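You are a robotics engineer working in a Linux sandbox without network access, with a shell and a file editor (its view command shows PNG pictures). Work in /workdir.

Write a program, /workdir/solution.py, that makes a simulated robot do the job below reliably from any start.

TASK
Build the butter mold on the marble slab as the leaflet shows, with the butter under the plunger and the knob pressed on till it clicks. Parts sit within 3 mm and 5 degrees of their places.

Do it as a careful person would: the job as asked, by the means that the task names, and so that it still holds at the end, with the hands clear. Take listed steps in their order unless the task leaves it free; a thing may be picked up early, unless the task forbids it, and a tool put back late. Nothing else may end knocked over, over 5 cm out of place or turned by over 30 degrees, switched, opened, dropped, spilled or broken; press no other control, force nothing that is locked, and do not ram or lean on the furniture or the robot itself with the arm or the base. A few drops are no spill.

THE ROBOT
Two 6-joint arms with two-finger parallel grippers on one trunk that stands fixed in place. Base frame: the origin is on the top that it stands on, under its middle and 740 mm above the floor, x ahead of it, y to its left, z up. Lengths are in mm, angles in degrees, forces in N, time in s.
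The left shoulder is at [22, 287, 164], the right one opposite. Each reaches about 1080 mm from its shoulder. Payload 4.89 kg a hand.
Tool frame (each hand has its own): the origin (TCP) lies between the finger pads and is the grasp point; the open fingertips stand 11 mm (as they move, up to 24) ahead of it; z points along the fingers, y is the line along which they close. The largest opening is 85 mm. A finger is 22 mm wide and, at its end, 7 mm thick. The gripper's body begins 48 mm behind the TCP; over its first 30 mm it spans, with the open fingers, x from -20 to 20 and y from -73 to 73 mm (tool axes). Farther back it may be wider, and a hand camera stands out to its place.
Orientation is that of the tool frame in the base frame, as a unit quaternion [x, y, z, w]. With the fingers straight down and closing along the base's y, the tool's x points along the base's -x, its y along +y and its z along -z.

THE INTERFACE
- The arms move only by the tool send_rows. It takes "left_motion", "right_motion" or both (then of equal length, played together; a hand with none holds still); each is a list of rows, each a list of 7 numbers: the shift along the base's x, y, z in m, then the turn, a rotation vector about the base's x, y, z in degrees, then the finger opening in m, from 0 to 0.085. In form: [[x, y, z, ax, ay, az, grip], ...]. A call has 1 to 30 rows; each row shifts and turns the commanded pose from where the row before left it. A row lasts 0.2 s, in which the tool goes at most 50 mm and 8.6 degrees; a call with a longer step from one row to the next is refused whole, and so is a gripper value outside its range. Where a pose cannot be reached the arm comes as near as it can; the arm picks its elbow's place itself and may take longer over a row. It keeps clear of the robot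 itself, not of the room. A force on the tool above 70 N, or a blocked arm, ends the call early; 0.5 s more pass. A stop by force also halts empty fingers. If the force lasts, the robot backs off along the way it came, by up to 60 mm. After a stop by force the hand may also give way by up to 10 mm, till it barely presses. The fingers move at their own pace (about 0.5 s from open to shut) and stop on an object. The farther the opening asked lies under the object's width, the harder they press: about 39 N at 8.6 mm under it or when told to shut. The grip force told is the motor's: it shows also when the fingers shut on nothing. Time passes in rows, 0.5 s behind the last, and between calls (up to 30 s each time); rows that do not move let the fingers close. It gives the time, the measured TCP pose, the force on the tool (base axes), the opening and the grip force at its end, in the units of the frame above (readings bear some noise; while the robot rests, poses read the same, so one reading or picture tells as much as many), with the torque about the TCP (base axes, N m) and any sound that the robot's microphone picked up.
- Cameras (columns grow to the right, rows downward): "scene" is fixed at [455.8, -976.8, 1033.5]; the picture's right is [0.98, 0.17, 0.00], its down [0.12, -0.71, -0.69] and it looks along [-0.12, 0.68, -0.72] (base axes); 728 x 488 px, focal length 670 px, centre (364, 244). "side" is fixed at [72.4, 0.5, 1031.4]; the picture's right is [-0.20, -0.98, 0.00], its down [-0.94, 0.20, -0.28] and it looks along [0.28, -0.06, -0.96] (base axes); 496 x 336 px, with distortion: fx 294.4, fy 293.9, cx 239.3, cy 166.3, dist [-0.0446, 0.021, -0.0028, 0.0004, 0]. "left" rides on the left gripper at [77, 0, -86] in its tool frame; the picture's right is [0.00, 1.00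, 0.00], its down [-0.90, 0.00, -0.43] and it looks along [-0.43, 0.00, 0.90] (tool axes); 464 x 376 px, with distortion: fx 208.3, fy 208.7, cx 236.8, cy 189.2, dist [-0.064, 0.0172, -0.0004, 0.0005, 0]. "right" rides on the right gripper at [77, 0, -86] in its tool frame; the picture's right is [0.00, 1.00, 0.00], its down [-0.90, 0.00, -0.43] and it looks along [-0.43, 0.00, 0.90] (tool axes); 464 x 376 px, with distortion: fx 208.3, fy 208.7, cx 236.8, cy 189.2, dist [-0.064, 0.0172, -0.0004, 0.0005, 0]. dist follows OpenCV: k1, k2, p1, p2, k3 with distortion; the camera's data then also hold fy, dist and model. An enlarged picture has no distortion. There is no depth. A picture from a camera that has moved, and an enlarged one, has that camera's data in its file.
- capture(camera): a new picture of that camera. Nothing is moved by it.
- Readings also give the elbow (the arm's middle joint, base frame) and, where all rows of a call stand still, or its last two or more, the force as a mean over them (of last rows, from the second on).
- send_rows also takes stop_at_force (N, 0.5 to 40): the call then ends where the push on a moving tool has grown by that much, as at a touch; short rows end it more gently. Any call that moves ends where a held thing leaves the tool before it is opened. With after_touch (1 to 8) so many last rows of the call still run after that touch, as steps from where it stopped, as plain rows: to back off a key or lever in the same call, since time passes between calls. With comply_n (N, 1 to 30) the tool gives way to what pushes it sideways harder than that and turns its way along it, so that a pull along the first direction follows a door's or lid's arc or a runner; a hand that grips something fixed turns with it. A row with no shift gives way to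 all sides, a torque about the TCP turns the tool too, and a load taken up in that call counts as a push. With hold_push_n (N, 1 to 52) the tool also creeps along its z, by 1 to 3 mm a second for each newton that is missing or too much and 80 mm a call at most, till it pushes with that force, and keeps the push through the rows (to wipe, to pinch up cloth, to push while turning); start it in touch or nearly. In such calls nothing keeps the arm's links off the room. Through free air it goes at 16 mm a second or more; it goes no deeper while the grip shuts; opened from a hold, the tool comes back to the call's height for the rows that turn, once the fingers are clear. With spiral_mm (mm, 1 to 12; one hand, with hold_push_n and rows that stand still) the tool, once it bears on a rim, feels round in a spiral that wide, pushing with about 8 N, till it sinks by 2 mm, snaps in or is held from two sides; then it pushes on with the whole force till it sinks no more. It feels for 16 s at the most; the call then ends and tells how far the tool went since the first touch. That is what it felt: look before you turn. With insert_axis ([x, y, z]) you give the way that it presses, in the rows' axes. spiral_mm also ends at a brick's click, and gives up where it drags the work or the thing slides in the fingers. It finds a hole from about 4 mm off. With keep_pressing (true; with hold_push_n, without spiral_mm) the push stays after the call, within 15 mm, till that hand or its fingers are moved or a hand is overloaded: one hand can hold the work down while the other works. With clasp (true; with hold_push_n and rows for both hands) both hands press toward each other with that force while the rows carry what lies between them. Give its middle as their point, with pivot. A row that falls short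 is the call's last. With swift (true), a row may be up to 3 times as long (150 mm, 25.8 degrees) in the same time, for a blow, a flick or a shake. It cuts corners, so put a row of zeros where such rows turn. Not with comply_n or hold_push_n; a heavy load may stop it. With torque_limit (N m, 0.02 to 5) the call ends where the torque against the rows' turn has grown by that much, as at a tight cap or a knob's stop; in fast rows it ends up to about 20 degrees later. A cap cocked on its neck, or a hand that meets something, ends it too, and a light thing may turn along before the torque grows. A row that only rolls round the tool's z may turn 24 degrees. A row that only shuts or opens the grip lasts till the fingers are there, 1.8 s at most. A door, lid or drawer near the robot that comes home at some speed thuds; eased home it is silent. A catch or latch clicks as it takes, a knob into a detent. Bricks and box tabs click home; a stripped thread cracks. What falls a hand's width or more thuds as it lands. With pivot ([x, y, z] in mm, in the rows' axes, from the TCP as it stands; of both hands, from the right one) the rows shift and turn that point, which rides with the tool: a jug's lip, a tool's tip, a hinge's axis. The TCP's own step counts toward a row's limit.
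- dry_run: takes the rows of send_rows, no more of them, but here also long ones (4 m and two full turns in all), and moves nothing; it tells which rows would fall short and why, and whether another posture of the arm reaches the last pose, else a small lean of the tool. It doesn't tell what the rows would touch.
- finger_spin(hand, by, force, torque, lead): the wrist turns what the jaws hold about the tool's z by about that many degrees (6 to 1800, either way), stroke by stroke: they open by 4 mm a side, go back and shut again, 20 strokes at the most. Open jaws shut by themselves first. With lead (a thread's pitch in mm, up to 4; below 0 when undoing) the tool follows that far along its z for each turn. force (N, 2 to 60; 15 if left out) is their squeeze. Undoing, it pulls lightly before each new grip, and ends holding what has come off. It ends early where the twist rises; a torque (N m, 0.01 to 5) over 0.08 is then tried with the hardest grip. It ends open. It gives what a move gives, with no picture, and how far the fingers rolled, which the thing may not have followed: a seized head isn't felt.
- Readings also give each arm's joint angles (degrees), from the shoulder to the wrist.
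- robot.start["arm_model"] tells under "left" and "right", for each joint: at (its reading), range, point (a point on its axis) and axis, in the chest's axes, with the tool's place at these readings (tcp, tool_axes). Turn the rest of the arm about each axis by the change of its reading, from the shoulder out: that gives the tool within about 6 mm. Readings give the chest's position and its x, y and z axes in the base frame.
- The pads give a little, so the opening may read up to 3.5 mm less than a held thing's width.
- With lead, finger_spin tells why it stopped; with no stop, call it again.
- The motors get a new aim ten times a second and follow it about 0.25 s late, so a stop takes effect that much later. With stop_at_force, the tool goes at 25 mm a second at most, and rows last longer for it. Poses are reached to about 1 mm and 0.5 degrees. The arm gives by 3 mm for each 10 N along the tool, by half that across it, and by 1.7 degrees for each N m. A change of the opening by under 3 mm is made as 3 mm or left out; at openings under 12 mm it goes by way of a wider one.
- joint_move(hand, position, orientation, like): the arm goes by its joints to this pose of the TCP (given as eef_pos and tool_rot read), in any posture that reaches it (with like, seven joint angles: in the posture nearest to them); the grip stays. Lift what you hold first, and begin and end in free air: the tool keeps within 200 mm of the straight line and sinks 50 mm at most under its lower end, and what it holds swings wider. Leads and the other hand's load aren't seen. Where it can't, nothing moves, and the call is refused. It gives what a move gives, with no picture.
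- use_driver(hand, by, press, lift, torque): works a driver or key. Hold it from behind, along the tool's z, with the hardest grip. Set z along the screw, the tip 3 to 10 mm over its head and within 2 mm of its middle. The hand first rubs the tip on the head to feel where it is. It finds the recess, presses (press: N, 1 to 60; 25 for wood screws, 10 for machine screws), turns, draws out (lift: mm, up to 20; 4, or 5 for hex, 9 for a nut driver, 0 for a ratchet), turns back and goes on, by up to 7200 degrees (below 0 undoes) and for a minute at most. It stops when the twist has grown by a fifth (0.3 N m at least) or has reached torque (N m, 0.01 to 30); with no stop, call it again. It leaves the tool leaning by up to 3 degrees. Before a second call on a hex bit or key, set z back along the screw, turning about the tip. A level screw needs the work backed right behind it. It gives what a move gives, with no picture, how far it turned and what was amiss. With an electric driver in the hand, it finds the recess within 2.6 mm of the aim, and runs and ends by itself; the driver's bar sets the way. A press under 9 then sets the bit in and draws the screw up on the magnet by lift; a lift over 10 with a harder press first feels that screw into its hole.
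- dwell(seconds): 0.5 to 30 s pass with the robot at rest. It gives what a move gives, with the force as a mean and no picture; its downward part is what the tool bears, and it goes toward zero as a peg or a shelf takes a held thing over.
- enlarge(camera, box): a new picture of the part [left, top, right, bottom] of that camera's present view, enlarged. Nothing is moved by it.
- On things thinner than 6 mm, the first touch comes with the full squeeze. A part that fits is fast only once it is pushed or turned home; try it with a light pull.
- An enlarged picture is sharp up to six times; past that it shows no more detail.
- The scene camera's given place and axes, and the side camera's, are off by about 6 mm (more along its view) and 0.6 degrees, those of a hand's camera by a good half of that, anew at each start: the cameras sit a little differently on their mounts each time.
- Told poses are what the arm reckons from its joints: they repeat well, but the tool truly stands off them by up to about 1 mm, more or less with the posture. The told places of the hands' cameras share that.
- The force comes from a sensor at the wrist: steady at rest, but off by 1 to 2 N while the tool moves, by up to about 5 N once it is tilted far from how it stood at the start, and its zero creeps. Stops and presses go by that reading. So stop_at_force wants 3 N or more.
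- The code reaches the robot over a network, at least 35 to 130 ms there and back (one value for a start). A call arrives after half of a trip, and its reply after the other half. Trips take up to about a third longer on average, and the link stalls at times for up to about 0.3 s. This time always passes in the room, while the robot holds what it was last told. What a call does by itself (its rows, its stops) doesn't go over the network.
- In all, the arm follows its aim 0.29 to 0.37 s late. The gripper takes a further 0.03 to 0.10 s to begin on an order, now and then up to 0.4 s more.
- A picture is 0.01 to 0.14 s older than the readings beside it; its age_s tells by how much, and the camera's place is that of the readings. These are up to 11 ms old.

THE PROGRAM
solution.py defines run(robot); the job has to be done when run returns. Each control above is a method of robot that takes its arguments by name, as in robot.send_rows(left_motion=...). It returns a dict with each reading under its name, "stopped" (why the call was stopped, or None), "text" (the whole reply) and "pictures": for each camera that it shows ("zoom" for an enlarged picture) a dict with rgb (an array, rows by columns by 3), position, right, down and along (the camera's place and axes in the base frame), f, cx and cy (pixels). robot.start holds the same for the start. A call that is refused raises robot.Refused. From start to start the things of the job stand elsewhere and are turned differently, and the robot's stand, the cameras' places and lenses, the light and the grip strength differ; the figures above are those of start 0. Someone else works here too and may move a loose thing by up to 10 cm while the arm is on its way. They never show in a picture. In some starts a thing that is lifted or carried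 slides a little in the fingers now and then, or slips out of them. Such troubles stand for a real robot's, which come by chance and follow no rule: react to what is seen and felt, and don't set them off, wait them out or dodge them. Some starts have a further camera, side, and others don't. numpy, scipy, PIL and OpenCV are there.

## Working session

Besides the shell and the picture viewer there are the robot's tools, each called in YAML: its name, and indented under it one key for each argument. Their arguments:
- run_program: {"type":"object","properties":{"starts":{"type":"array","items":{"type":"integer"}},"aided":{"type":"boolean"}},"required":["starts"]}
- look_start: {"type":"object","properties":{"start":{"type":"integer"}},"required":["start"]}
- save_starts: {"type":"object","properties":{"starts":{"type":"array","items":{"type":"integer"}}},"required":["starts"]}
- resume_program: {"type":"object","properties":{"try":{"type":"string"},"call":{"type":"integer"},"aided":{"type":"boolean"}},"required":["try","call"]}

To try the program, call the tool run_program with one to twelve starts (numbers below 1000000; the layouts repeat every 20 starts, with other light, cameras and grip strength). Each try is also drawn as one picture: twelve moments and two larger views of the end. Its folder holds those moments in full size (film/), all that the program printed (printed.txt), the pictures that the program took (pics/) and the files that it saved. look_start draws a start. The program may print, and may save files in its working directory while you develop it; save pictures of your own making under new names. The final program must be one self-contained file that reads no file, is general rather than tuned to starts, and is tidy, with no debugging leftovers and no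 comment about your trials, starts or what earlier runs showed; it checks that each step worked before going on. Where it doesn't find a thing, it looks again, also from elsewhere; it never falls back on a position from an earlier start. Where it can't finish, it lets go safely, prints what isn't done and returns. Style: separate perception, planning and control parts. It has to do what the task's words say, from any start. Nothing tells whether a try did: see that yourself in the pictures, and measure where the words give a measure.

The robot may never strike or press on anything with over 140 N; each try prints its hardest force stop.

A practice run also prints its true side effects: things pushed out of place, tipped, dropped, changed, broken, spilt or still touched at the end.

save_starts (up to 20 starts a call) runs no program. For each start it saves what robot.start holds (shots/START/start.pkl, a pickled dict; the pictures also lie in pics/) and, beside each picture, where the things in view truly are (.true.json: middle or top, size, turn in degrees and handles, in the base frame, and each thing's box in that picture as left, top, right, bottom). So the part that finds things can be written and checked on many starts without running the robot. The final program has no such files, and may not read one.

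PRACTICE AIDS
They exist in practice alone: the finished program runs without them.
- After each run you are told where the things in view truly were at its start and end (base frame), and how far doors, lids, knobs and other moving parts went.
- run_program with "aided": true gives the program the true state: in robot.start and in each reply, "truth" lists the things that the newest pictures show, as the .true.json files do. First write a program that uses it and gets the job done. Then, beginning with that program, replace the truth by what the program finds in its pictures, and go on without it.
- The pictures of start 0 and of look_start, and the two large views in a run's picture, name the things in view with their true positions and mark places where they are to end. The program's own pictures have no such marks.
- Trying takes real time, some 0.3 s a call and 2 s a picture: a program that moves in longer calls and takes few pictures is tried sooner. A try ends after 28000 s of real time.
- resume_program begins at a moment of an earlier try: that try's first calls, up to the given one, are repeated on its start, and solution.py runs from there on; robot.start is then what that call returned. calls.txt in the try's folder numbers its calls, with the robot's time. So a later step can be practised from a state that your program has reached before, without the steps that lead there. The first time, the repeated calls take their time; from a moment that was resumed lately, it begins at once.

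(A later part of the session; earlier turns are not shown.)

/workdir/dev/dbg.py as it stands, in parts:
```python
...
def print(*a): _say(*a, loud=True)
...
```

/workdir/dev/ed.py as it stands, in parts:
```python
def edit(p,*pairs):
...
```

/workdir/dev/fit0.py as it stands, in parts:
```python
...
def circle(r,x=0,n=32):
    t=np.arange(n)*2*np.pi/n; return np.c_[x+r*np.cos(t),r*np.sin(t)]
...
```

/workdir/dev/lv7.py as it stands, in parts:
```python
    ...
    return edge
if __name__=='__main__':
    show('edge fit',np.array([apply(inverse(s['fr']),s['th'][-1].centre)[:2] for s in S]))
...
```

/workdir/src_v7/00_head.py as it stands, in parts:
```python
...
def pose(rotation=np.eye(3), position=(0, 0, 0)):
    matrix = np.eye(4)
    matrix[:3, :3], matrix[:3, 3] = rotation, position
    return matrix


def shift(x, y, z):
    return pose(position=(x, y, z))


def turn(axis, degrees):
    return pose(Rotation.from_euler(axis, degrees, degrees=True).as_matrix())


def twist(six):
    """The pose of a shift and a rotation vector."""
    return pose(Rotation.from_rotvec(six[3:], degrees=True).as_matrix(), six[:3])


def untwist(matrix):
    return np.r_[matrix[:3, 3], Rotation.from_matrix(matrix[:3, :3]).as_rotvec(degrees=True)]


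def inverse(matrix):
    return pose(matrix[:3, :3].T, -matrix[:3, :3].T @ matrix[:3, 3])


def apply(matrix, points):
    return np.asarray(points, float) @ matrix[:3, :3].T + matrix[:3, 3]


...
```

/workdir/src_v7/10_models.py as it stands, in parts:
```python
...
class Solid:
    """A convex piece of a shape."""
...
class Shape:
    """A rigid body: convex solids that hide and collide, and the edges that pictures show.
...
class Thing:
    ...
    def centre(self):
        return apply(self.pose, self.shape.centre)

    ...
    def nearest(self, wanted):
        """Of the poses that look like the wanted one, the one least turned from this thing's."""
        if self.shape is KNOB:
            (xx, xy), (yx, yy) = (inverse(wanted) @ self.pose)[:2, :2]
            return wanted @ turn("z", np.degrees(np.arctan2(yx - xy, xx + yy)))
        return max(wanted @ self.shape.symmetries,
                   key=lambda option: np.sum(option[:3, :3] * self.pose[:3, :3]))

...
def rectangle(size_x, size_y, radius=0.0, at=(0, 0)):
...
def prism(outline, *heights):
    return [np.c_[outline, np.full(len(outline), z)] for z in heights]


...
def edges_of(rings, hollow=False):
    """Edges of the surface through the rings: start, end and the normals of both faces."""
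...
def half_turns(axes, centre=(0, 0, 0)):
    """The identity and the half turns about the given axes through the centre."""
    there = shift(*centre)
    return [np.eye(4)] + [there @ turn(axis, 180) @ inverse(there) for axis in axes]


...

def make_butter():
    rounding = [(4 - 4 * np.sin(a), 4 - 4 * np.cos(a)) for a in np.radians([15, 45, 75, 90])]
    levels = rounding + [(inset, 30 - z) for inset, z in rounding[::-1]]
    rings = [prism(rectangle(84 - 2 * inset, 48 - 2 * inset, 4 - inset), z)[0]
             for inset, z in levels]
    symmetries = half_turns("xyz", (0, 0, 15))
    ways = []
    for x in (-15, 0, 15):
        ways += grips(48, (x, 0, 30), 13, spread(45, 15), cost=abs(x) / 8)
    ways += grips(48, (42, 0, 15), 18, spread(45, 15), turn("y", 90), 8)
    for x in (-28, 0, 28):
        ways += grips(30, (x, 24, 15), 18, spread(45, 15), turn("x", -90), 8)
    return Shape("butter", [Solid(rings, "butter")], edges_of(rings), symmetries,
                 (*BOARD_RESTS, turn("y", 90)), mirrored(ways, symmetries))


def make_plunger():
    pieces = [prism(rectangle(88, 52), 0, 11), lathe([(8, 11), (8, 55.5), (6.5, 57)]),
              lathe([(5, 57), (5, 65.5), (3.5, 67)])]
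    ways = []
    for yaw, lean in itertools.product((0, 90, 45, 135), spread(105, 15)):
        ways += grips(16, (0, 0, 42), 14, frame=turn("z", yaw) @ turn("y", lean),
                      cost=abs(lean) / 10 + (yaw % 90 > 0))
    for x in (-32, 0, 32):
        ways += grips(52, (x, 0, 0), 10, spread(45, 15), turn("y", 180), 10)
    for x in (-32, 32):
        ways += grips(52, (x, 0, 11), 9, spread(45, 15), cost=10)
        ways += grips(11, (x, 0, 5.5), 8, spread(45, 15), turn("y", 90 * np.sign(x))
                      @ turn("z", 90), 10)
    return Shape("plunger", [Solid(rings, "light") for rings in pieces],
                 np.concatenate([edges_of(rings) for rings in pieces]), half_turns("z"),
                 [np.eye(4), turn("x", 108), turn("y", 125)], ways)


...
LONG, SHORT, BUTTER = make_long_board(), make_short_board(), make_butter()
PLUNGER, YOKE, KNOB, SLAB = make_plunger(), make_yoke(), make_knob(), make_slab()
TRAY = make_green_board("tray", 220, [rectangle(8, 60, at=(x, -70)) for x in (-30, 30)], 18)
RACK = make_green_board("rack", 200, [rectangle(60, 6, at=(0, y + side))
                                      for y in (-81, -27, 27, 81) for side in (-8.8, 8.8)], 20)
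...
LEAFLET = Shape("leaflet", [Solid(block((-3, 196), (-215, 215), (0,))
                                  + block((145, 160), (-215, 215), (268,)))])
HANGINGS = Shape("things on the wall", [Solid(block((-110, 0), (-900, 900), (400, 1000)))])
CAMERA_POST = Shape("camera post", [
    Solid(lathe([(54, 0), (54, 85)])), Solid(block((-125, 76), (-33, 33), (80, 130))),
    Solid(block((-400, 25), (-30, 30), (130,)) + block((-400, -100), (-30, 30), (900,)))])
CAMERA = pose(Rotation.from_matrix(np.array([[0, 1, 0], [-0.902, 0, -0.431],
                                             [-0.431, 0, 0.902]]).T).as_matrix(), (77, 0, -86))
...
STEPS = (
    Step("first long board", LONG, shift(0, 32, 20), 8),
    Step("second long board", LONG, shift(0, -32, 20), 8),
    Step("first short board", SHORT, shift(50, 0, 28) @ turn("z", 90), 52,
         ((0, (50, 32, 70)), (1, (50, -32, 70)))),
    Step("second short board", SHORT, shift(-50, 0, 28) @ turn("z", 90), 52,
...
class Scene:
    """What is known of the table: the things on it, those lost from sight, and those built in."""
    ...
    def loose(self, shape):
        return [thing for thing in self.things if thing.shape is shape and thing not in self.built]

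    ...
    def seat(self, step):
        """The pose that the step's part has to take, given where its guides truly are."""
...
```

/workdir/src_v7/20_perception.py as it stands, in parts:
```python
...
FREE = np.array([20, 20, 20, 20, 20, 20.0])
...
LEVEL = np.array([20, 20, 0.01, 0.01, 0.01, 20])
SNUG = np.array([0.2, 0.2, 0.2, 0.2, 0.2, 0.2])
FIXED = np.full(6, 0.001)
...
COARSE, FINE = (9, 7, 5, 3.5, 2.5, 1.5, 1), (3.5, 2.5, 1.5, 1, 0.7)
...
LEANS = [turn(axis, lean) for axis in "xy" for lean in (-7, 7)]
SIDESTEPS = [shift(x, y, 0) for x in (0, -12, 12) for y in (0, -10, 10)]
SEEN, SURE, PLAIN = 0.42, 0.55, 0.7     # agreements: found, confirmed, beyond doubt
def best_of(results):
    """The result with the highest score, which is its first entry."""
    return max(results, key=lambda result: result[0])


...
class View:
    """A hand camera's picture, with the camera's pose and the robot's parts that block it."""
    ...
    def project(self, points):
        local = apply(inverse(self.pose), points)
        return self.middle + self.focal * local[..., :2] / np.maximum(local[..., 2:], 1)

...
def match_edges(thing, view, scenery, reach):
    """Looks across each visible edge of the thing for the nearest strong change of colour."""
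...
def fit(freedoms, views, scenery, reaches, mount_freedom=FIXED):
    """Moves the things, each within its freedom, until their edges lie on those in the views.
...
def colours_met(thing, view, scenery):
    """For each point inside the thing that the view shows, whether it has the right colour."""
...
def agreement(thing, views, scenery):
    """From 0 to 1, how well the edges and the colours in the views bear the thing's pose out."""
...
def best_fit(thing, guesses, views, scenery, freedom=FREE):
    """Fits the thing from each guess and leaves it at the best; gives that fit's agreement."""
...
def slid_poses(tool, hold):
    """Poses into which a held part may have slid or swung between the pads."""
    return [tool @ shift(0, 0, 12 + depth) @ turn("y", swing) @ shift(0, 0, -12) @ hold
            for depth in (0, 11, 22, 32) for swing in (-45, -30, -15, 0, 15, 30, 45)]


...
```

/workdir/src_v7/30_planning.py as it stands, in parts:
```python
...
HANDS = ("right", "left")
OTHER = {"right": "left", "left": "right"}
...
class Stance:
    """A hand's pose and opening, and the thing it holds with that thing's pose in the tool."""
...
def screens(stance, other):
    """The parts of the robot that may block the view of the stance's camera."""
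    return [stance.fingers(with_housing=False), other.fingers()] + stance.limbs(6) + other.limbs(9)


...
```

```bash
cd /workdir && cat > dev/ms.py <<'EOF'
"""Rebuilds the held-part measurements of earlier runs."""
import glob, re, json, pickle, sys, os
import numpy as np, cv2
SRC = os.environ.get('SRC', 'src')
exec(''.join(open(f).read() for f in sorted(glob.glob(SRC + '/[0-9]*.py'))), globals())
np.set_printoptions(precision=2, suppress=True, linewidth=170)
SHAPES = {s.name: s for s in (LONG, SHORT, BUTTER, PLUNGER, YOKE, KNOB, SLAB, TRAY, RACK, LEAFLET, CAMERA_POST, HANGINGS)}
def cases(run, only=None):
    pics = sorted(glob.glob(run + '/pics/*_zoom.png'), key=lambda f: int(os.path.basename(f).split('_')[0]))
    calls = [int(l.split()[0]) for l in open(run + '/calls.txt') if 'enlarge' in l]
    pic = dict(zip(calls, pics)); gaps = dict(right=85., left=85.); group = 0; state = None
    for l in open(run + '/log.txt'):
        call = int(l[1:].split()[0]) if l.startswith('[') else None
        if 'STATE' in l: state = f'{run}/state_{call}.pkl'; gaps = dict(right=85., left=85.)
        m = re.search(r'fingers (\w+) \S+ gap (\S+) N (\S+)', l)
        if m:
            gaps[m[1]] = float(m[2]); group += 1; holder = m[1] if float(m[3]) > 1.5 else None
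        m = re.search(r'measure ([a-z ]+) (\S+) off \[([^\]]*)\]', l)
        if m and (only is None or m[1] == only):
            yield dict(run=run, call=call, name=m[1], score=float(m[2]), off=np.array(m[3].split(), float), state=state, holder=holder, group=group,
                       gaps={h: gaps[h] if h == holder else 85. for h in HANDS}, pics=dict(right=pic[call - 1], left=pic[call]))
def load(c):
    S = pickle.load(open(c['state'], 'rb')); sc = Scene()
    every = [Thing(SHAPES[n], p) for n, p, _ in S['things']]
    sc.things = [t for t, e in zip(every, S['things']) if not e[2]]; sc.built = [every[i] for i in S['built']]
    sc.slab = next(t for t in every if t.shape is SLAB); sc.wall = S['wall']
    P, st = {}, {}
    for h in HANDS:
        p = json.load(open(c['pics'][h][:-3] + 'json')); p['rgb'] = cv2.imread(c['pics'][h])[..., ::-1]; P[h] = p
        axes = np.array([p['right'], p['down'], p['along']]).T
        st[h] = Stance(h, pose(Rotation.from_matrix(axes).as_matrix(), p['position']) @ inverse(CAMERA), c['gaps'][h])
    views = [View(P[h], S['gains'][h], S['mounts'][h], screens(st[h], st[OTHER[h]])) for h in HANDS]
    step = STEPS[len(sc.built)]; part = (sc.loose(step.shape) or [None])[0]
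    if part is None: part = Thing(step.shape); sc.things.append(part)
    tried = []
    for same in step.shape.symmetries:
        part.pose = sc.seat(step) @ same @ twist(c['off']); tried.append((agreement(part, views, sc.things), part.pose))
    part.pose = best_of(tried)[1]
    return sc, part, views, st, P
RUNS = sorted(d for n in ('044', '046', '047', '052', '058') for d in glob.glob(f'runs/{n}_start*'))
EOF
cat > dev/ms1.py <<'EOF'
exec(open('dev/ms.py').read())
out = []
for run in RUNS:
    cs = [c for c in cases(run, 'butter') if c['holder'] and abs(c['off'][2]) > 20 and np.linalg.norm(c['off'][:2]) < 30]
    for c in cs:
        sc, part, views, st, P = load(c)
        c['pose'], c['tool'] = part.pose, st[c['holder']].tool
        c['hold'] = inverse(c['tool']) @ part.pose
        c['each'] = [agreement(part, [v], sc.things) for v in views]
        out.append(c)
        print(run[5:], c['call'], c['group'], c['holder'], c['score'], np.array(c['each']), np.array([np.mean(colours_met(part, v, sc.things) or [0]) for v in views]), c['off'])
pickle.dump(out, open('dev/ms_butter.pkl', 'wb'))
EOF
export OMP_NUM_THREADS=1; time python3 dev/ms1.py > /tmp/ms1.txt; wc -l /tmp/ms1.txt; awk '$5<0.75' /tmp/ms1.txt | cut -c1-140
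```

```text
156 /tmp/ms1.txt
044_start80 193 14 right 0.65 [0.39 0.61] [1.   0.72] [  1.32  -1.01 107.24   0.47  -0.42   0.32]
044_start80 196 14 right 0.63 [0.36 0.55] [1.   0.66] [-0.21  0.5  55.79 -0.06  0.27 -0.16]
044_start84 228 14 right 0.69 [0.48 0.66] [1.   0.83] [ -0.27  -0.61 107.75  -0.31   0.35   0.11]
044_start84 231 14 right 0.69 [0.65 0.61] [1.   0.97] [ 3.07  2.1  51.28 -0.25 -8.81  0.66]
044_start84 238 14 right 0.73 [0.6  0.67] [1.   0.98] [ -3.4   -1.55 110.69   0.35   9.32  -0.52]
044_start84 244 14 right 0.73 [0.62 0.71] [1. 1.] [  1.2    3.05 106.77   0.31  -3.26   0.11]
044_start84 251 14 right 0.66 [0.62 0.61] [1.   0.86] [-0.26  0.34 56.25 -0.15  0.19 -0.16]
044_start86 242 14 right 0.73 [0.56 0.76] [1.   0.99] [ 0.02  0.11 55.55  0.56 -0.16 -0.1 ]
046_start95 199 14 right 0.72 [0.6  0.79] [0.99 0.94] [  0.59  -0.32 106.2    0.33   0.62  -2.77]
047_start1100 197 14 right 0.67 [0.59 0.6 ] [1.   0.92] [  4.94   1.03 101.04   1.34 -12.49  -0.84]
047_start1201 218 14 right 0.68 [0.47 0.7 ] [1. 1.] [ -0.88   1.61 102.55   2.22  -0.41   1.55]
047_start1504 258 17 right 0.7 [0.32 0.66] [1. 1.] [ -0.51   0.6  106.04   0.49  -3.35   0.66]
047_start1504 262 17 right 0.71 [0.44 0.63] [0.98 0.83] [-1.59 -4.12 58.62 -0.56  3.17 -0.69]
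047_start1504 266 17 right 0.72 [0.36 0.58] [1.   0.86] [ 2.59  2.14 51.88  0.63 -5.03  0.78]
047_start1504 270 17 right 0.74 [0.41 0.6 ] [1.   0.92] [-1.99 -2.65 59.09 -0.17  5.92 -0.49]
052_start3315 217 14 right 0.7 [0.54 0.46] [0.99 0.95] [  2.33   2.58 106.37   0.19   0.22  -3.03]
052_start3315 221 14 right 0.74 [0.48 0.68] [1.   0.99] [ 0.19  0.32 53.67  0.91  0.69  1.95]
052_start3315 224 14 right 0.74 [0.5  0.71] [1.   0.98] [ 1.23  1.47 55.36  0.52  0.8  -2.  ]
052_start3517 210 14 right 0.74 [0.55 0.76] [1.   0.95] [ -1.07  -1.64 101.1    1.81   0.3   -0.23]
052_start3517 213 14 right 0.69 [0.59 0.67] [1.   0.99] [ 0.12  0.1  56.1   3.6  -0.03 -0.02]
052_start3517 217 14 right 0.69 [0.74 0.62] [1. 1.] [-0.36 -1.93 56.28 -4.    0.67 -0.37]
052_start3517 221 14 right 0.72 [0.56 0.67] [1.   0.99] [ 0.53  0.5  56.08  2.49 -0.43  0.16]
052_start4004 246 16 right 0.61 [0.68 0.53] [1.   0.79] [ 1.79  0.32 99.71  0.86 -5.5   1.02]
058_start5000 197 14 right 0.65 [0.5  0.29] [1.   0.52] [  0.6   -0.68 105.12   0.22   0.76  -0.14]
058_start5000 200 14 right 0.66 [0.48 0.4 ] [0.99 0.65] [ 2.25  2.26 51.97  0.47 -8.63  1.3 ]
058_start5000 214 14 right 0.51 [0.41 0.46] [0.91 1.  ] [-3.56 -1.57 93.58  0.1  21.66 -0.69]
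058_start5000 250 17 right 0.64 [0.43 0.37] [0.95 0.95] [ 0.22 -1.72 97.86  0.06 13.82 -1.71]
058_start5000 264 17 right 0.67 [0.38 0.36] [0.97 0.58] [  0.55  -1.84 108.48  -0.38   0.02   0.27]
058_start5000 267 17 right 0.66 [0.59 0.39] [1.   0.48] [ 0.16  2.36 55.57 -0.1   0.11 -0.28]
058_start5000 270 17 right 0.64 [0.53 0.34] [1.   0.45] [ 0.24  1.42 55.29  0.14  0.13 -0.24]
058_start5484 224 14 right 0.72 [0.64 0.72] [1. 1.] [  0.34  -1.53 107.91  -0.7    0.12   1.9 ]
058_start5484 230 14 right 0.72 [0.67 0.61] [1. 1.] [ 3.66  2.13 51.55 -0.5  -9.13  0.12]
058_start5484 237 14 right 0.73 [0.7  0.46] [1. 1.] [ -2.56  -2.42 110.65   0.26   9.02  -0.14]
058_start5484 243 14 right 0.7 [0.65 0.73] [1. 1.] [  0.51   1.51 108.25  -0.29   0.05   1.85]
058_start5484 249 14 right 0.61 [0.62 0.58] [1. 1.] [ 0.77  0.56 55.04 -0.25  0.01  1.22]
real	0m30.816s
user	0m29.109s
sys	0m1.180s
```

```bash
cd /workdir && cat > dev/ms2.py <<'EOF'
exec(open('dev/ms.py').read())
C = pickle.load(open('dev/ms_butter.pkl', 'rb'))
want = [('start1504', 262), ('start3517', 217), ('start5484', 230), ('start84', 231), ('start1100', 197), ('start5000', 267)]
rows = []
for r, n in want:
    c = next(c for c in C if c['run'].endswith(r) and c['call'] == n)
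    sc, part, views, st, P = load(c); ims = []
    for v in views:
        im = np.clip(v.rgb, 0, 255).astype(np.uint8).copy()
        m = match_edges(part, v, sc.things, 1.0)
        for p in v.project(apply(part.pose, m.marks)): cv2.circle(im, tuple(p.round().astype(int).tolist()), 0, (255, 0, 255), 2)
        ims.append(cv2.copyMakeBorder(im, 0, max(0, 384 - im.shape[0]), 0, max(0, 464 - im.shape[1]), 0)[:384, :464])
    rows.append(np.hstack(ims))
cv2.imwrite('/tmp/m1.png', np.vstack([np.hstack(rows[i:i + 2]) for i in (0, 2, 4)])[..., ::-1])
EOF
python3 dev/ms2.py
```

```text
(no output)
```

View /tmp/m1.png

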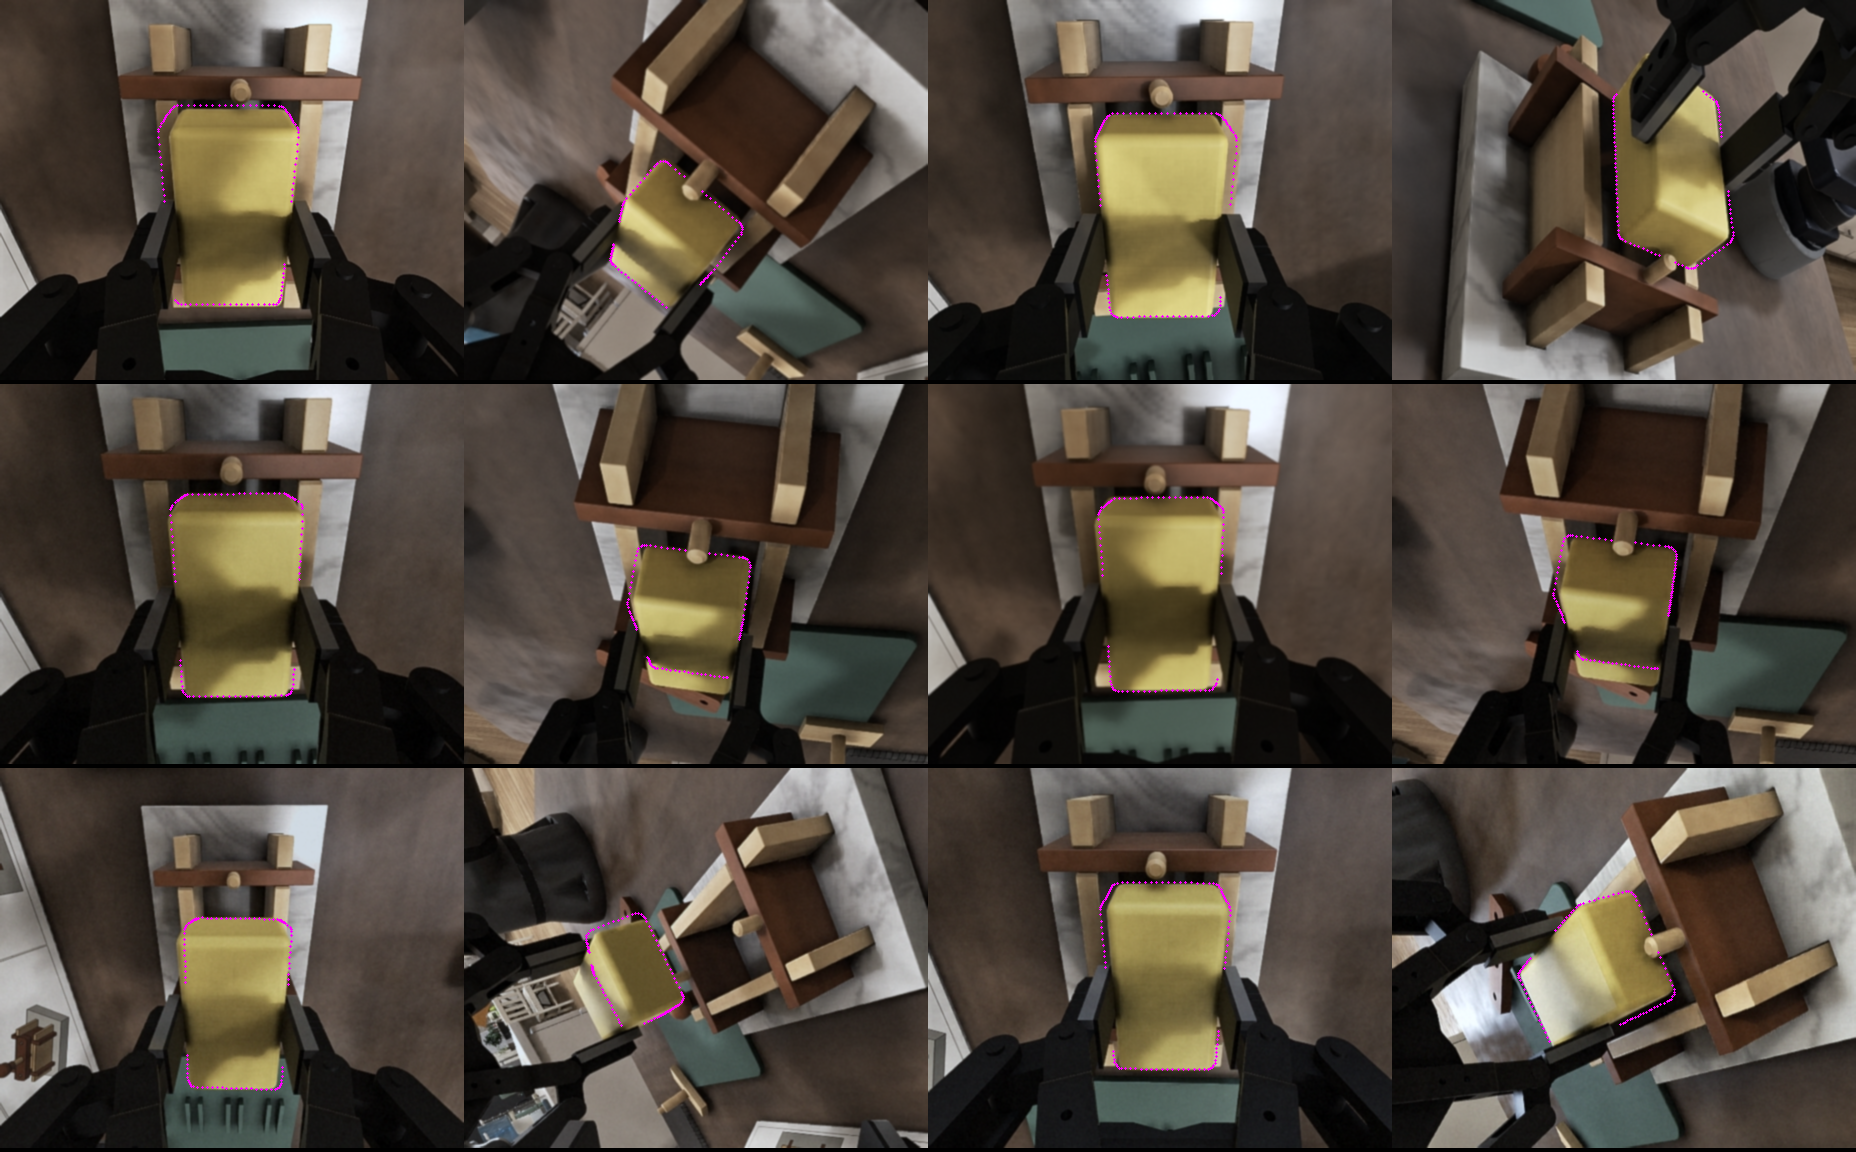

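```bash
cd /workdir && cat > dev/ms3.py <<'EOF'
exec(open('dev/ms.py').read())
def variant(L, W, H, r=4):
    rounding = [(r - r * np.sin(a), r - r * np.cos(a)) for a in np.radians([15, 45, 75, 90])]
    levels = rounding + [(inset, H - z) for inset, z in rounding[::-1]]
    rings = [prism(rectangle(L - 2 * inset, W - 2 * inset, r - inset), z)[0] for inset, z in levels]
    return Shape("butter", [Solid(rings, "butter")], edges_of(rings), half_turns("xyz", (0, 0, H / 2)))
if __name__ == '__main__':
  C = pickle.load(open('dev/ms_butter.pkl', 'rb'))
  dims = [(84, 48, 30), (84, 47, 30), (84, 46, 30), (84, 45, 30), (84, 44, 30), (85, 45, 30), (84, 45, 31), (85, 45, 31)]
  V = [variant(*d) for d in dims]; print(dims); tot = []
  for c in [c for c in C if c['score'] > 0.78][::5]:
    sc, part, views, st, P = load(c); start = part.pose; row = []
    for shape in V:
        part.shape, part.pose = shape, start
        fit({part: FREE}, views, sc.things, FINE + (0.7,)); row.append(agreement(part, views, sc.things))
    print(c['run'][5:], c['call'], c['gaps'][c['holder']], np.array(row)); tot.append(row)
  print(np.mean(tot, 0))
EOF
export OMP_NUM_THREADS=1; time python3 dev/ms3.py
```

```text
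[(84, 48, 30), (84, 47, 30), (84, 46, 30), (84, 45, 30), (84, 44, 30), (85, 45, 30), (84, 45, 31), (85, 45, 31)]
044_start81 258 45.2 [0.85 0.86 0.95 0.95 0.88 0.94 0.94 0.89]
044_start85 221 45.1 [0.83 0.83 0.95 0.94 0.84 0.95 0.92 0.91]
044_start88 197 45.1 [0.84 0.84 0.86 0.95 0.92 0.92 0.95 0.86]
044_start89 219 44.9 [0.83 0.83 0.89 0.97 0.97 0.97 0.95 0.95]
046_start92 202 44.8 [0.86 0.86 0.88 0.96 0.87 0.95 0.94 0.93]
046_start94 234 44.9 [0.83 0.86 0.95 0.97 0.86 0.98 0.98 0.98]
046_start96 222 44.8 [0.81 0.83 0.93 0.97 0.87 0.97 0.94 0.91]
046_start99 218 45.3 [0.86 0.86 0.91 0.98 0.93 0.92 0.97 0.86]
047_start1201 227 44.8 [0.87 0.85 0.84 0.96 0.96 0.96 0.96 0.92]
047_start1605 205 44.9 [0.78 0.85 0.88 0.97 0.95 0.96 0.97 0.9 ]
047_start1807 199 44.9 [0.84 0.86 0.89 0.98 0.96 0.98 0.98 0.98]
047_start2009 208 44.9 [0.78 0.81 0.92 0.96 0.86 0.97 0.97 0.97]
052_start3012 206 44.7 [0.83 0.84 0.92 0.93 0.82 0.92 0.93 0.88]
052_start3214 226 45.2 [0.83 0.84 0.94 0.95 0.84 0.93 0.94 0.86]
052_start3416 210 44.4 [0.82 0.84 0.87 0.98 0.97 0.98 0.97 0.94]
052_start3719 218 45.2 [0.85 0.87 0.95 0.96 0.9  0.95 0.94 0.94]
052_start3803 204 44.8 [0.71 0.83 0.88 0.97 0.93 0.97 0.94 0.84]
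052_start4102 270 45.2 [0.86 0.88 0.94 0.94 0.8  0.94 0.93 0.92]
058_start5121 241 44.8 [0.82 0.82 0.88 0.95 0.84 0.95 0.95 0.94]
058_start5363 204 45.1 [0.83 0.87 0.91 0.97 0.88 0.9  0.93 0.82]
058_start5626 224 45.1 [0.8  0.85 0.86 0.97 0.9  0.88 0.97 0.86]
058_start5989 197 45.1 [0.81 0.83 0.82 0.92 0.9  0.93 0.89 0.8 ]
058_start6131 219 44.9 [0.82 0.85 0.88 0.92 0.8  0.85 0.93 0.8 ]
[0.82 0.85 0.9  0.96 0.89 0.94 0.95 0.9 ]
real	0m20.615s
user	0m20.431s
sys	0m0.164s
```

```bash
cd /workdir && cat > dev/ms4.py <<'EOF'
__name__ = 'x'
exec(open('dev/ms3.py').read())
dims = [(84, 49, 30), (84, 48, 30), (84, 47.5, 30), (84, 47, 30), (84, 46, 30), (84, 45, 30)]
V = [variant(*d) for d in dims]; print(dims)
run = 'runs/058_start5000'
pics = sorted(glob.glob(run + '/pics/*_zoom.png')); calls = [int(l.split()[0]) for l in open(run + '/calls.txt') if 'enlarge' in l]; pic = dict(zip(calls, pics))
S = pickle.load(open(run + '/state_177.pkl', 'rb'))
for tag, ns, p0, yaw in (('before the first grip', (184, 186), (420.5, -264.2, 24), 19), ('laid down after 2 min of grip', (235, 237), (156.8, 59.7, 15.9), 90.1)):
    for hand in HANDS:
        views = []
        for n in ns:
            p = json.load(open(pic[n][:-3] + 'json')); p['rgb'] = cv2.imread(pic[n])[..., ::-1]
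            views.append(View(p, S['gains'][hand], S['mounts'][hand], []))
        row = []
        for shape in V:
            t = Thing(shape, shift(*p0) @ turn('z', yaw) @ shift(0, 0, -15))
            fit({t: FREE}, views, [], FINE + (0.7,))
            res = np.concatenate([match_edges(t, v, [], 1.0).offsets for v in views])
            row.append((agreement(t, views, []), np.median(abs(res))))
        print(tag, hand, np.array(row).T.round(3).tolist())
EOF
export OMP_NUM_THREADS=1; python3 dev/ms4.py; grep -h "fingers .* 42.5" runs/058*/log.txt | cut -c1-70; grep -n -i -E "butter" runs/058_start5000/printed.txt | head -5; ls runs/058_start5000 | grep -v -E "^o[0-9]|pkl"
```

```text
[(84, 49, 30), (84, 48, 30), (84, 47.5, 30), (84, 47, 30), (84, 46, 30), (84, 45, 30)]
before the first grip right [[0.907, 0.981, 0.981, 0.796, 0.785, 0.66], [0.1, 0.05, 0.136, 0.096, 0.087, 0.095]]
before the first grip left [[0.48, 0.825, 0.87, 0.833, 0.562, 0.457], [0.547, 0.197, 0.16, 0.177, 0.466, 0.678]]
laid down after 2 min of grip right [[0.803, 0.55, 0.584, 0.591, 0.536, 0.54], [0.167, 0.278, 0.176, 0.286, 0.391, 0.382]]
laid down after 2 min of grip left [[0.926, 0.981, 0.981, 0.844, 0.751, 0.687], [0.135, 0.04, 0.118, 0.125, 0.201, 0.294]]
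[191   398]   fingers right 42.5 gap 44.8 N 10.5
[243   549]   fingers right 42.5 gap 44.8 N 10.0
[235   494]   fingers right 42.5 gap 44.8 N 9.9
[242   484]   fingers right 42.5 gap 45.2 N 7.9
[195   425]   fingers right 42.5 gap 45.1 N 8.0
[218   430]   fingers right 42.5 gap 45.1 N 7.3
[202   468]   fingers right 42.5 gap 44.6 N 10.6
[212   456]   fingers right 42.5 gap 45.1 N 7.9
[199   451]   fingers right 42.5 gap 44.7 N 9.1
[217   486]   fingers right 42.5 gap 44.8 N 9.8
[191   418]   fingers right 42.5 gap 45.1 N 9.0
[221   449]   fingers right 42.5 gap 45.1 N 6.2
[213   454]   fingers right 42.5 gap 44.9 N 10.3
1:[200   423] Trying again: the butter has slid in the fingers.
2:[207   442] Trying again: the butter has slid in the fingers.
3:[214   462] Trying again: the butter has slid in the fingers.
4:[221   485] Trying again: the butter has slid in the fingers.
6:[250   568] Trying again: the butter has slid in the fingers.
calls.txt
film
film.png
log.txt
pics
printed.txt
solution.py
```

```bash
cd /workdir && PYTHONPATH=dev python3 - <<'EOF'
from ed import edit
edit('src/10_models.py',
('''def make_butter():
    rounding = [(4 - 4 * np.sin(a), 4 - 4 * np.cos(a)) for a in np.radians([15, 45, 75, 90])]
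    levels = rounding + [(inset, 30 - z) for inset, z in rounding[::-1]]
    rings = [prism(rectangle(84 - 2 * inset, 48 - 2 * inset, 4 - inset), z)[0]
             for inset, z in levels]
    symmetries = half_turns("xyz", (0, 0, 15))
''', '''def butter_rings():
    rounding = [(4 - 4 * np.sin(a), 4 - 4 * np.cos(a)) for a in np.radians([15, 45, 75, 90])]
    levels = rounding + [(inset, 30 - z) for inset, z in rounding[::-1]]
    return np.array([prism(rectangle(84 - 2 * inset, 48 - 2 * inset, 4 - inset), z)[0]
                     for inset, z in levels])


def make_butter():
    rings, symmetries = butter_rings(), half_turns("xyz", (0, 0, 15))
'''),
('''def make_plunger():
''', '''def shape_in_grip(shape, hold, gap):
    """The shape as the fingers hold it: the butter gives to their gap, and springs back later."""
    if shape is not BUTTER:
        return shape
    rings, axis = butter_rings(), abs(hold[1, :3]).argmax()
    give = max(0, 1 - gap / np.ptp(rings[..., axis]))
    rings[..., axis] -= give * (rings[..., axis] - shape.centre[axis])
    return Shape(shape.name, [Solid(rings, shape.colour)], edges_of(rings), shape.symmetries)


def make_plunger():
'''))
EOF
cat > dev/ms5.py <<'EOF'
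exec(open('dev/ms.py').read())
C = pickle.load(open('dev/ms_butter.pkl', 'rb'))
mode, half = sys.argv[1], int(sys.argv[2])
if os.environ.get('PATCH'): exec(open(os.environ['PATCH']).read())
def measure(sc, part, views, guesses):
    expected = part.pose
    if best_fit(part, [expected], views, sc.things, FREE) < PLAIN and guesses:
        best_fit(part, [expected, *guesses], views, sc.things, FREE)
    fit({sc.slab: FIXED, **dict.fromkeys(sc.built, SNUG), part: FREE}, views, sc.things, FINE + (0.7,))
    return agreement(part, views, sc.things)
rng = np.random.default_rng(0)
groups = {}
for c in C: groups.setdefault((c['run'], c['group']), []).append(c)
for k, cs in list(groups.items())[half::2]:
    ref = max(cs, key=lambda c: c['score'])['hold']; holds = []
    for c in cs:
        sc, part, views, st, P = load(c); tool = c['tool']
        hold = ref @ twist(rng.normal(size=6) * 0.7)
        part.pose = tool @ hold
        if mode != 'old': part.shape = shape_in_grip(BUTTER, hold, c['gaps'][c['holder']])
        s = measure(sc, part, views, slid_poses(tool, hold))
        p = Thing(BUTTER, tool @ ref).nearest(part.pose)
        holds.append((s, untwist(shift(0, 0, -15) @ inverse(tool @ ref) @ p @ shift(0, 0, 15))))
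    H = np.array([h for _, h in holds]); d = abs(H - np.median(H, 0)).max(0)
    print(k[0][5:], k[1], len(cs), 'spread', d, 'scores', np.array([s for s, _ in holds]), flush=True)
EOF
export OMP_NUM_THREADS=1; (python3 dev/ms5.py new 0 > /tmp/n0.txt & python3 dev/ms5.py new 1 > /tmp/n1.txt; wait); cat /tmp/n0.txt /tmp/n1.txt | sort
```

```text
044_start80 14 2 spread [0.01 0.05 0.15 0.1  0.14 0.03] scores [0.9 0.9]
044_start81 19 2 spread [0.1  0.12 0.07 0.27 0.01 0.05] scores [0.95 0.97]
044_start82 14 2 spread [0.05 0.02 0.06 0.09 0.01 0.01] scores [0.92 0.97]
044_start83 14 2 spread [0.12 0.07 0.05 0.38 0.07 0.01] scores [0.96 0.97]
044_start84 14 6 spread [0.36 0.15 1.72 0.24 2.92 0.14] scores [0.9  0.92 0.97 0.85 0.94 0.92]
044_start85 16 2 spread [0.   0.01 0.08 0.27 0.01 0.02] scores [0.94 0.97]
044_start86 14 4 spread [0.29 0.11 0.22 0.62 0.39 0.08] scores [0.96 0.94 0.97 0.97]
044_start87 14 2 spread [0.08 0.02 0.04 0.08 0.05 0.03] scores [0.96 0.97]
044_start88 14 3 spread [0.24 0.15 0.19 0.37 0.16 0.01] scores [0.94 0.98 0.98]
044_start89 14 3 spread [0.27 0.3  0.14 0.06 0.05 0.07] scores [0.93 0.97 0.97]
046_start90 14 2 spread [0.01 0.05 0.04 0.05 0.04 0.01] scores [0.95 0.97]
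046_start91 14 2 spread [0.07 0.12 0.09 0.19 0.05 0.01] scores [0.95 0.96]
046_start92 14 2 spread [0.04 0.02 0.03 0.07 0.01 0.01] scores [0.96 0.98]
046_start93 14 3 spread [0.08 0.16 0.16 0.7  0.13 0.13] scores [0.97 0.96 0.94]
046_start94 14 2 spread [0.06 0.08 0.08 0.12 0.14 0.02] scores [0.95 0.97]
046_start95 14 4 spread [0.23 0.06 0.18 0.62 0.09 0.12] scores [0.96 0.95 0.96 0.97]
046_start96 14 3 spread [0.18 0.13 0.2  0.06 0.05 0.06] scores [0.97 0.97 0.97]
046_start97 14 2 spread [0.03 0.11 0.23 0.12 0.08 0.04] scores [0.97 0.98]
046_start98 19 2 spread [0.06 0.17 0.09 0.05 0.02 0.11] scores [0.92 0.97]
046_start99 14 2 spread [0.   0.14 0.03 0.13 0.09 0.01] scores [0.97 0.98]
047_start1100 14 4 spread [0.56 0.26 0.11 0.15 0.24 0.14] scores [0.9  0.96 0.93 0.97]
047_start1201 14 3 spread [0.13 0.09 0.05 0.22 0.08 0.04] scores [0.86 0.92 0.96]
047_start1302 14 2 spread [0.06 0.13 0.   0.08 0.05 0.01] scores [0.97 0.98]
047_start1504 17 4 spread [0.51 0.26 0.2  0.2  0.6  0.24] scores [0.94 0.89 0.89 0.95]
047_start1605 14 3 spread [0.1  0.06 0.18 0.14 0.07 0.14] scores [0.96 0.96 0.97]
047_start1706 14 3 spread [0.17 0.2  0.16 0.23 0.1  0.03] scores [0.95 0.98 0.98]
047_start1807 14 2 spread [0.03 0.   0.11 0.01 0.05 0.05] scores [0.96 0.97]
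047_start1908 14 2 spread [0.08 0.05 0.05 0.04 0.05 0.  ] scores [0.93 0.98]
047_start2009 14 3 spread [0.43 0.1  0.1  0.14 0.06 0.11] scores [0.93 0.97 0.96]
047_start2110 14 2 spread [0.03 0.08 0.   0.14 0.01 0.03] scores [0.93 0.98]
047_start2211 14 2 spread [0.14 0.05 0.   0.16 0.03 0.06] scores [0.94 0.98]
052_start3012 14 2 spread [0.02 0.02 0.1  0.21 0.1  0.  ] scores [0.94 0.97]
052_start3113 19 3 spread [0.1  0.06 0.03 0.31 0.03 0.03] scores [0.97 0.97 0.97]
052_start3214 14 2 spread [0.08 0.09 0.03 0.16 0.09 0.05] scores [0.95 0.97]
052_start3315 14 4 spread [0.11 0.21 0.45 0.74 0.16 0.2 ] scores [0.94 0.94 0.92 0.96]
052_start3416 14 3 spread [0.17 0.3  0.29 0.09 0.09 0.06] scores [0.97 0.97 0.98]
052_start3517 14 5 spread [0.24 0.16 0.09 0.27 0.17 0.19] scores [0.97 0.95 0.96 0.96 0.96]
052_start3618 19 3 spread [0.05 0.16 0.07 0.21 0.05 0.08] scores [0.97 0.97 0.98]
052_start3719 14 3 spread [0.09 0.19 0.14 0.25 0.04 0.08] scores [0.95 0.97 0.98]
052_start3803 14 3 spread [0.17 0.04 0.16 0.53 0.23 0.02] scores [0.95 0.97 0.97]
052_start3917 14 2 spread [0.03 0.07 0.04 0.01 0.03 0.02] scores [0.95 0.97]
052_start4004 16 3 spread [0.11 0.14 0.14 0.06 0.15 0.07] scores [0.88 0.95 0.96]
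052_start4102 19 2 spread [0.01 0.11 0.08 0.13 0.08 0.02] scores [0.93 0.98]
058_start5000 14 5 spread [1.03 1.22 0.09 0.67 0.25 0.14] scores [0.83 0.84 0.96 0.82 0.94]
058_start5000 17 5 spread [1.59 1.96 3.46 0.86 5.53 1.26] scores [0.73 0.95 0.86 0.83 0.82]
058_start5121 14 2 spread [0.03 0.08 0.01 0.4  0.05 0.06] scores [0.94 0.98]
058_start5242 14 2 spread [0.15 0.01 0.05 0.08 0.02 0.01] scores [0.92 0.97]
058_start5363 14 2 spread [0.17 0.07 0.17 0.64 0.15 0.07] scores [0.96 0.97]
058_start5484 14 7 spread [0.38 0.2  0.16 0.31 0.05 0.13] scores [0.98 0.97 0.95 0.96 0.96 0.98 0.97]
058_start5505 14 2 spread [0.01 0.08 0.02 0.24 0.02 0.  ] scores [0.94 0.96]
058_start5626 14 3 spread [0.07 0.02 0.07 0.18 0.16 0.06] scores [0.94 0.97 0.97]
058_start5747 14 2 spread [0.11 0.05 0.02 0.11 0.03 0.07] scores [0.94 0.98]
058_start5868 14 2 spread [0.06 0.07 0.14 0.02 0.   0.05] scores [0.95 0.98]
058_start5989 14 3 spread [0.26 0.04 0.16 0.09 0.07 0.08] scores [0.92 0.97 0.97]
058_start6010 14 2 spread [0.04 0.04 0.02 0.24 0.07 0.02] scores [0.94 0.96]
058_start6131 14 2 spread [0.01 0.   0.02 0.07 0.03 0.02] scores [0.93 0.97]
```

```bash
cd /workdir && cat > /tmp/patch1.py <<'EOF'
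def best_fit(thing, guesses, views, scenery, freedom=FREE):
    def attempt(guess, reaches):
        thing.pose = guess
        fit({thing: freedom}, views, scenery, reaches)
        return agreement(thing, views, scenery), thing.pose
    results = [attempt(guess, COARSE) for guess in guesses] + [attempt(guesses[0], FINE)]
    score, best = best_of(results)
    if 0.25 < score < 0.8:
        middle = shift(*thing.shape.centre)
        results += [attempt(best @ middle @ nudge @ inverse(middle), COARSE[1:])
                    for nudge in (SIDESTEPS if freedom is LEVEL else LEANS)]
    return attempt(best_of(results)[1], FINE)[0]
C = [c for c in C if c['run'].endswith(('start84', 'start5000', 'start1504', 'start1100'))]
EOF
export OMP_NUM_THREADS=1; (PATCH=/tmp/patch1.py python3 dev/ms5.py new 0 & PATCH=/tmp/patch1.py python3 dev/ms5.py new 1; wait) | sort
echo; for d in runs/04[467]_* runs/05[28]_*; do grep -H "measure" $d/log.txt | grep -v butter | awk '{for(i=1;i<=NF;i++) if($i=="off"){ if($(i-1)<0.72) print }}' | sed 's/runs\///; s/\/log.txt//' | cut -c1-130; done
```

```text
044_start84 14 6 spread [0.2  0.15 0.16 0.32 0.13 0.07] scores [0.9  0.92 0.97 0.91 0.94 0.92]
047_start1100 14 4 spread [0.56 0.25 0.11 0.16 0.24 0.14] scores [0.9  0.96 0.92 0.97]
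047_start1504 17 4 spread [0.51 0.26 0.2  0.21 0.61 0.23] scores [0.94 0.89 0.89 0.95]
058_start5000 14 5 spread [1.04 1.23 0.1  0.67 0.25 0.14] scores [0.83 0.84 0.96 0.82 0.94]
058_start5000 17 5 spread [0.84 1.09 0.4  0.79 0.24 0.11] scores [0.9  0.93 0.86 0.83 0.82]

046_start95:[280   603]   measure yoke 0.60 off [-1.58 -0.93 89.09 -1.21  0.34 -0.28] # 66 6.2s 
046_start95:[283   613]   measure yoke 0.57 off [ 0.42 -0.66 48.69 -0.24  0.05 -0.34] # 67 7.0s 
046_start98:[112   210]   measure long board 0.70 off [-1.46  1.16  5.11  0.57  0.33 -0.39] # 32 1.2s 
047_start1201:[187   404]   measure short board 0.71 off [ 0.89 -0.72 96.74 -1.25 -0.57  0.29] # 54 1.5s 
052_start3113:[193   395]   measure short board 0.20 off [ 20.05  -3.65  66.37  -3.58 -21.79  -2.66] # 48 5.8s 
052_start3113:[198   421]   measure short board 0.20 off [ 20.07  -2.98  66.5   -2.92 -21.81  -2.73] # 51 6.1s 
052_start3113:[203   445]   measure short board 0.38 off [  4.38   6.6   66.55  -2.28  -5.02 -15.61] # 54 5.7s 
052_start3113:[208   465]   measure short board 0.61 off [  6.2   -1.49  61.13  -0.79  -6.26 -15.02] # 57 7.1s 
052_start3214:[206   429]   measure short board 0.69 off [-0.03  0.25 -0.02  0.23  0.09  0.18] # 58 1.8s 
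052_start3315:[185   397]   measure short board 0.71 off [ 0.84 -1.91 98.41 -1.04 -1.04  0.61] # 54 1.7s 
052_start3315:[286   658]   measure yoke 0.57 off [-0.4  -0.57 89.03 -0.74  0.25  0.22] # 77 6.1s 
052_start3315:[289   668]   measure yoke 0.54 off [-0.73 -0.67 48.47 -0.48  0.42  0.15] # 78 7.0s 
052_start3315:[296   688]   measure yoke 0.71 off [ 0.09 -0.9   0.24 -0.65  0.08  0.05] # 79 1.7s 
058_start6131:[192   398]   measure short board 0.68 off [-0.71  0.89 55.98  0.19  0.15  0.04] # 54 1.4s 
```

```bash
cd /workdir && python3 -c "
import cv2, numpy as np, glob
fs=[glob.glob('runs/%s/o%03d*'%a)[0] for a in (('046_start95',67),('052_start3315',78),('052_start3113',48),('052_start3113',57))]
ims=[cv2.imread(f) for f in fs]
cv2.imwrite('/tmp/m1.png', np.vstack([np.hstack(ims[:2]),np.hstack(ims[2:])]))
"; awk -F'[][ ]+' '$2>=178 && $2<=250' runs/052_start3113/log.txt | cut -c1-170
```

```text
[182   364]   fit short board 0.82 [196.1 333.5  41.4] [94.9  0.1 -0.3] # 44 1.2s locate
[182   364] plan_pick ('left', 'short board', array([197., 325.,  54.]), 'lean', 19, 'open', 30, '', 'handovers', 0, 'seat lean', 19) 0.5s
[183   368]   fingers left 30 gap 30.4 N 0.0
[185   372]   fit short board 0.83 [196.  333.   41.4] [95.   0.4  1.4] # 45 0.1s confirm_unmoved
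[186   376]   feel left free left [ 0.27 -0.03  0.15] F [ 0.9 -0.9  1. ] 
[187   377]   fingers left 0 gap 9.9 N 27.8
[189   386] plan_view right True 4.5s
[191   395]   fit slab 0.50 [257.   45.1  14. ] [102.6   0.   -0. ] # 46 0.6s confirm_slab
[191   395]   fit slab 0.51 [256.   45.4  14. ] [102.8  -0.   -0. ] # 47 1.6s locate
[193   395]   measure short board 0.20 off [ 20.05  -3.65  66.37  -3.58 -21.79  -2.66] # 48 5.8s 
[193   395] Trying again: the short board is not to be seen in the fingers.
[194   411] plan_view right True 4.2s
[196   421]   fit slab 0.53 [257.   45.1  14. ] [102.6   0.   -0. ] # 49 0.6s confirm_slab
[196   421]   fit slab 0.55 [255.9  45.5  14. ] [102.8  -0.   -0. ] # 50 1.7s locate
[198   421]   measure short board 0.20 off [ 20.07  -2.98  66.5   -2.92 -21.81  -2.73] # 51 6.1s 
[198   421] Trying again: the short board is not to be seen in the fingers.
[199   437] plan_view right True 4.2s
[201   445]   fit slab 0.60 [257.   45.1  14. ] [102.6   0.   -0. ] # 52 0.6s confirm_slab
[201   445]   fit slab 0.59 [256.6  44.5  14. ] [102.7   0.   -0. ] # 53 1.6s locate
[203   445]   measure short board 0.38 off [  4.38   6.6   66.55  -2.28  -5.02 -15.61] # 54 5.7s 
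[203   445] Trying again: the short board is not to be seen in the fingers.
[206   465]   fit slab 0.59 [257.   45.1  14. ] [102.6   0.   -0. ] # 55 0.6s confirm_slab
[206   465]   fit slab 0.58 [256.5  44.7  14. ] [102.7   0.   -0. ] # 56 1.7s locate
[208   465]   measure short board 0.61 off [  6.2   -1.49  61.13  -0.79  -6.26 -15.02] # 57 7.1s 
[208   465] Trying again: the short board has slid in the fingers.
[212   495]   feel left stop left [ -0.2   0.3 -83.2] F [ 0.4 -0.8  1.4] 
[213   496]   fingers left 27.8 gap 27.6 N 0.1
[214   498] Trying again: the part had to be laid down again.
[220   504]   fit short board 0.21 [165.5  16.3  40. ] [82.1 -5.7 -1.5] # 58 0.1s spot
[222   504]   fit short board 0.79 [159.6 -40.3  39.7] [87.9 -0.6  0.3] # 59 0.5s spot
[226   513]   fit short board 0.90 [159.6 -38.8  33.1] [87.7  0.1 -0.1] # 60 1.2s locate
[226   513] plan_pick ('left', 'short board', array([160., -39.,  44.]), 'lean', 0, 'open', 30, '', 'handovers', 0, 'seat lean', 0) 0.3s
[228   519]   fingers left 30 gap 29.4 N 0.1
[230   523]   fit short board 0.79 [159.9 -39.5  33.1] [87.3  0.2  0.3] # 61 0.2s confirm_unmoved
[231   527]   feel left free left [-0.02 -0.04  0.13] F [-0.4  0.1  0.1] 
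[232   529]   fingers left 0 gap 9.9 N 27.9
[236   543]   fit slab 0.67 [257.   45.1  14. ] [102.6   0.   -0. ] # 62 0.7s confirm_slab
[236   543]   fit slab 0.66 [256.6  45.   14. ] [102.6   0.   -0. ] # 63 1.8s locate
[238   543]   measure short board 0.85 off [-1.7  -0.45 97.27 -0.2   0.06 -0.25] # 64 1.1s 
[239   550]   feel left free left [-0.44 -0.33  0.53] F [-0.4  0.1 -0.4] 
[241   550]   measure short board 0.87 off [-0.53 -0.49 55.45 -0.39 -0.25 -0.06] # 65 1.1s 
[242   552]   feel left free left [-0.66 -0.38  0.36] F [-0.4  0.  -0.6] 
[244   562]   feel left stop left [-0.53  0.4  -1.94] F [-0.8 -0.2  0.3] 
[245   563]   fingers left 30 gap 30.1 N 0.1
[248   565]   measure short board 0.83 off [-0.28  0.27 -0.04 -0.26 -0.2  -0.08] # 66 1.0s 
[248   565] STATE 4 built
```

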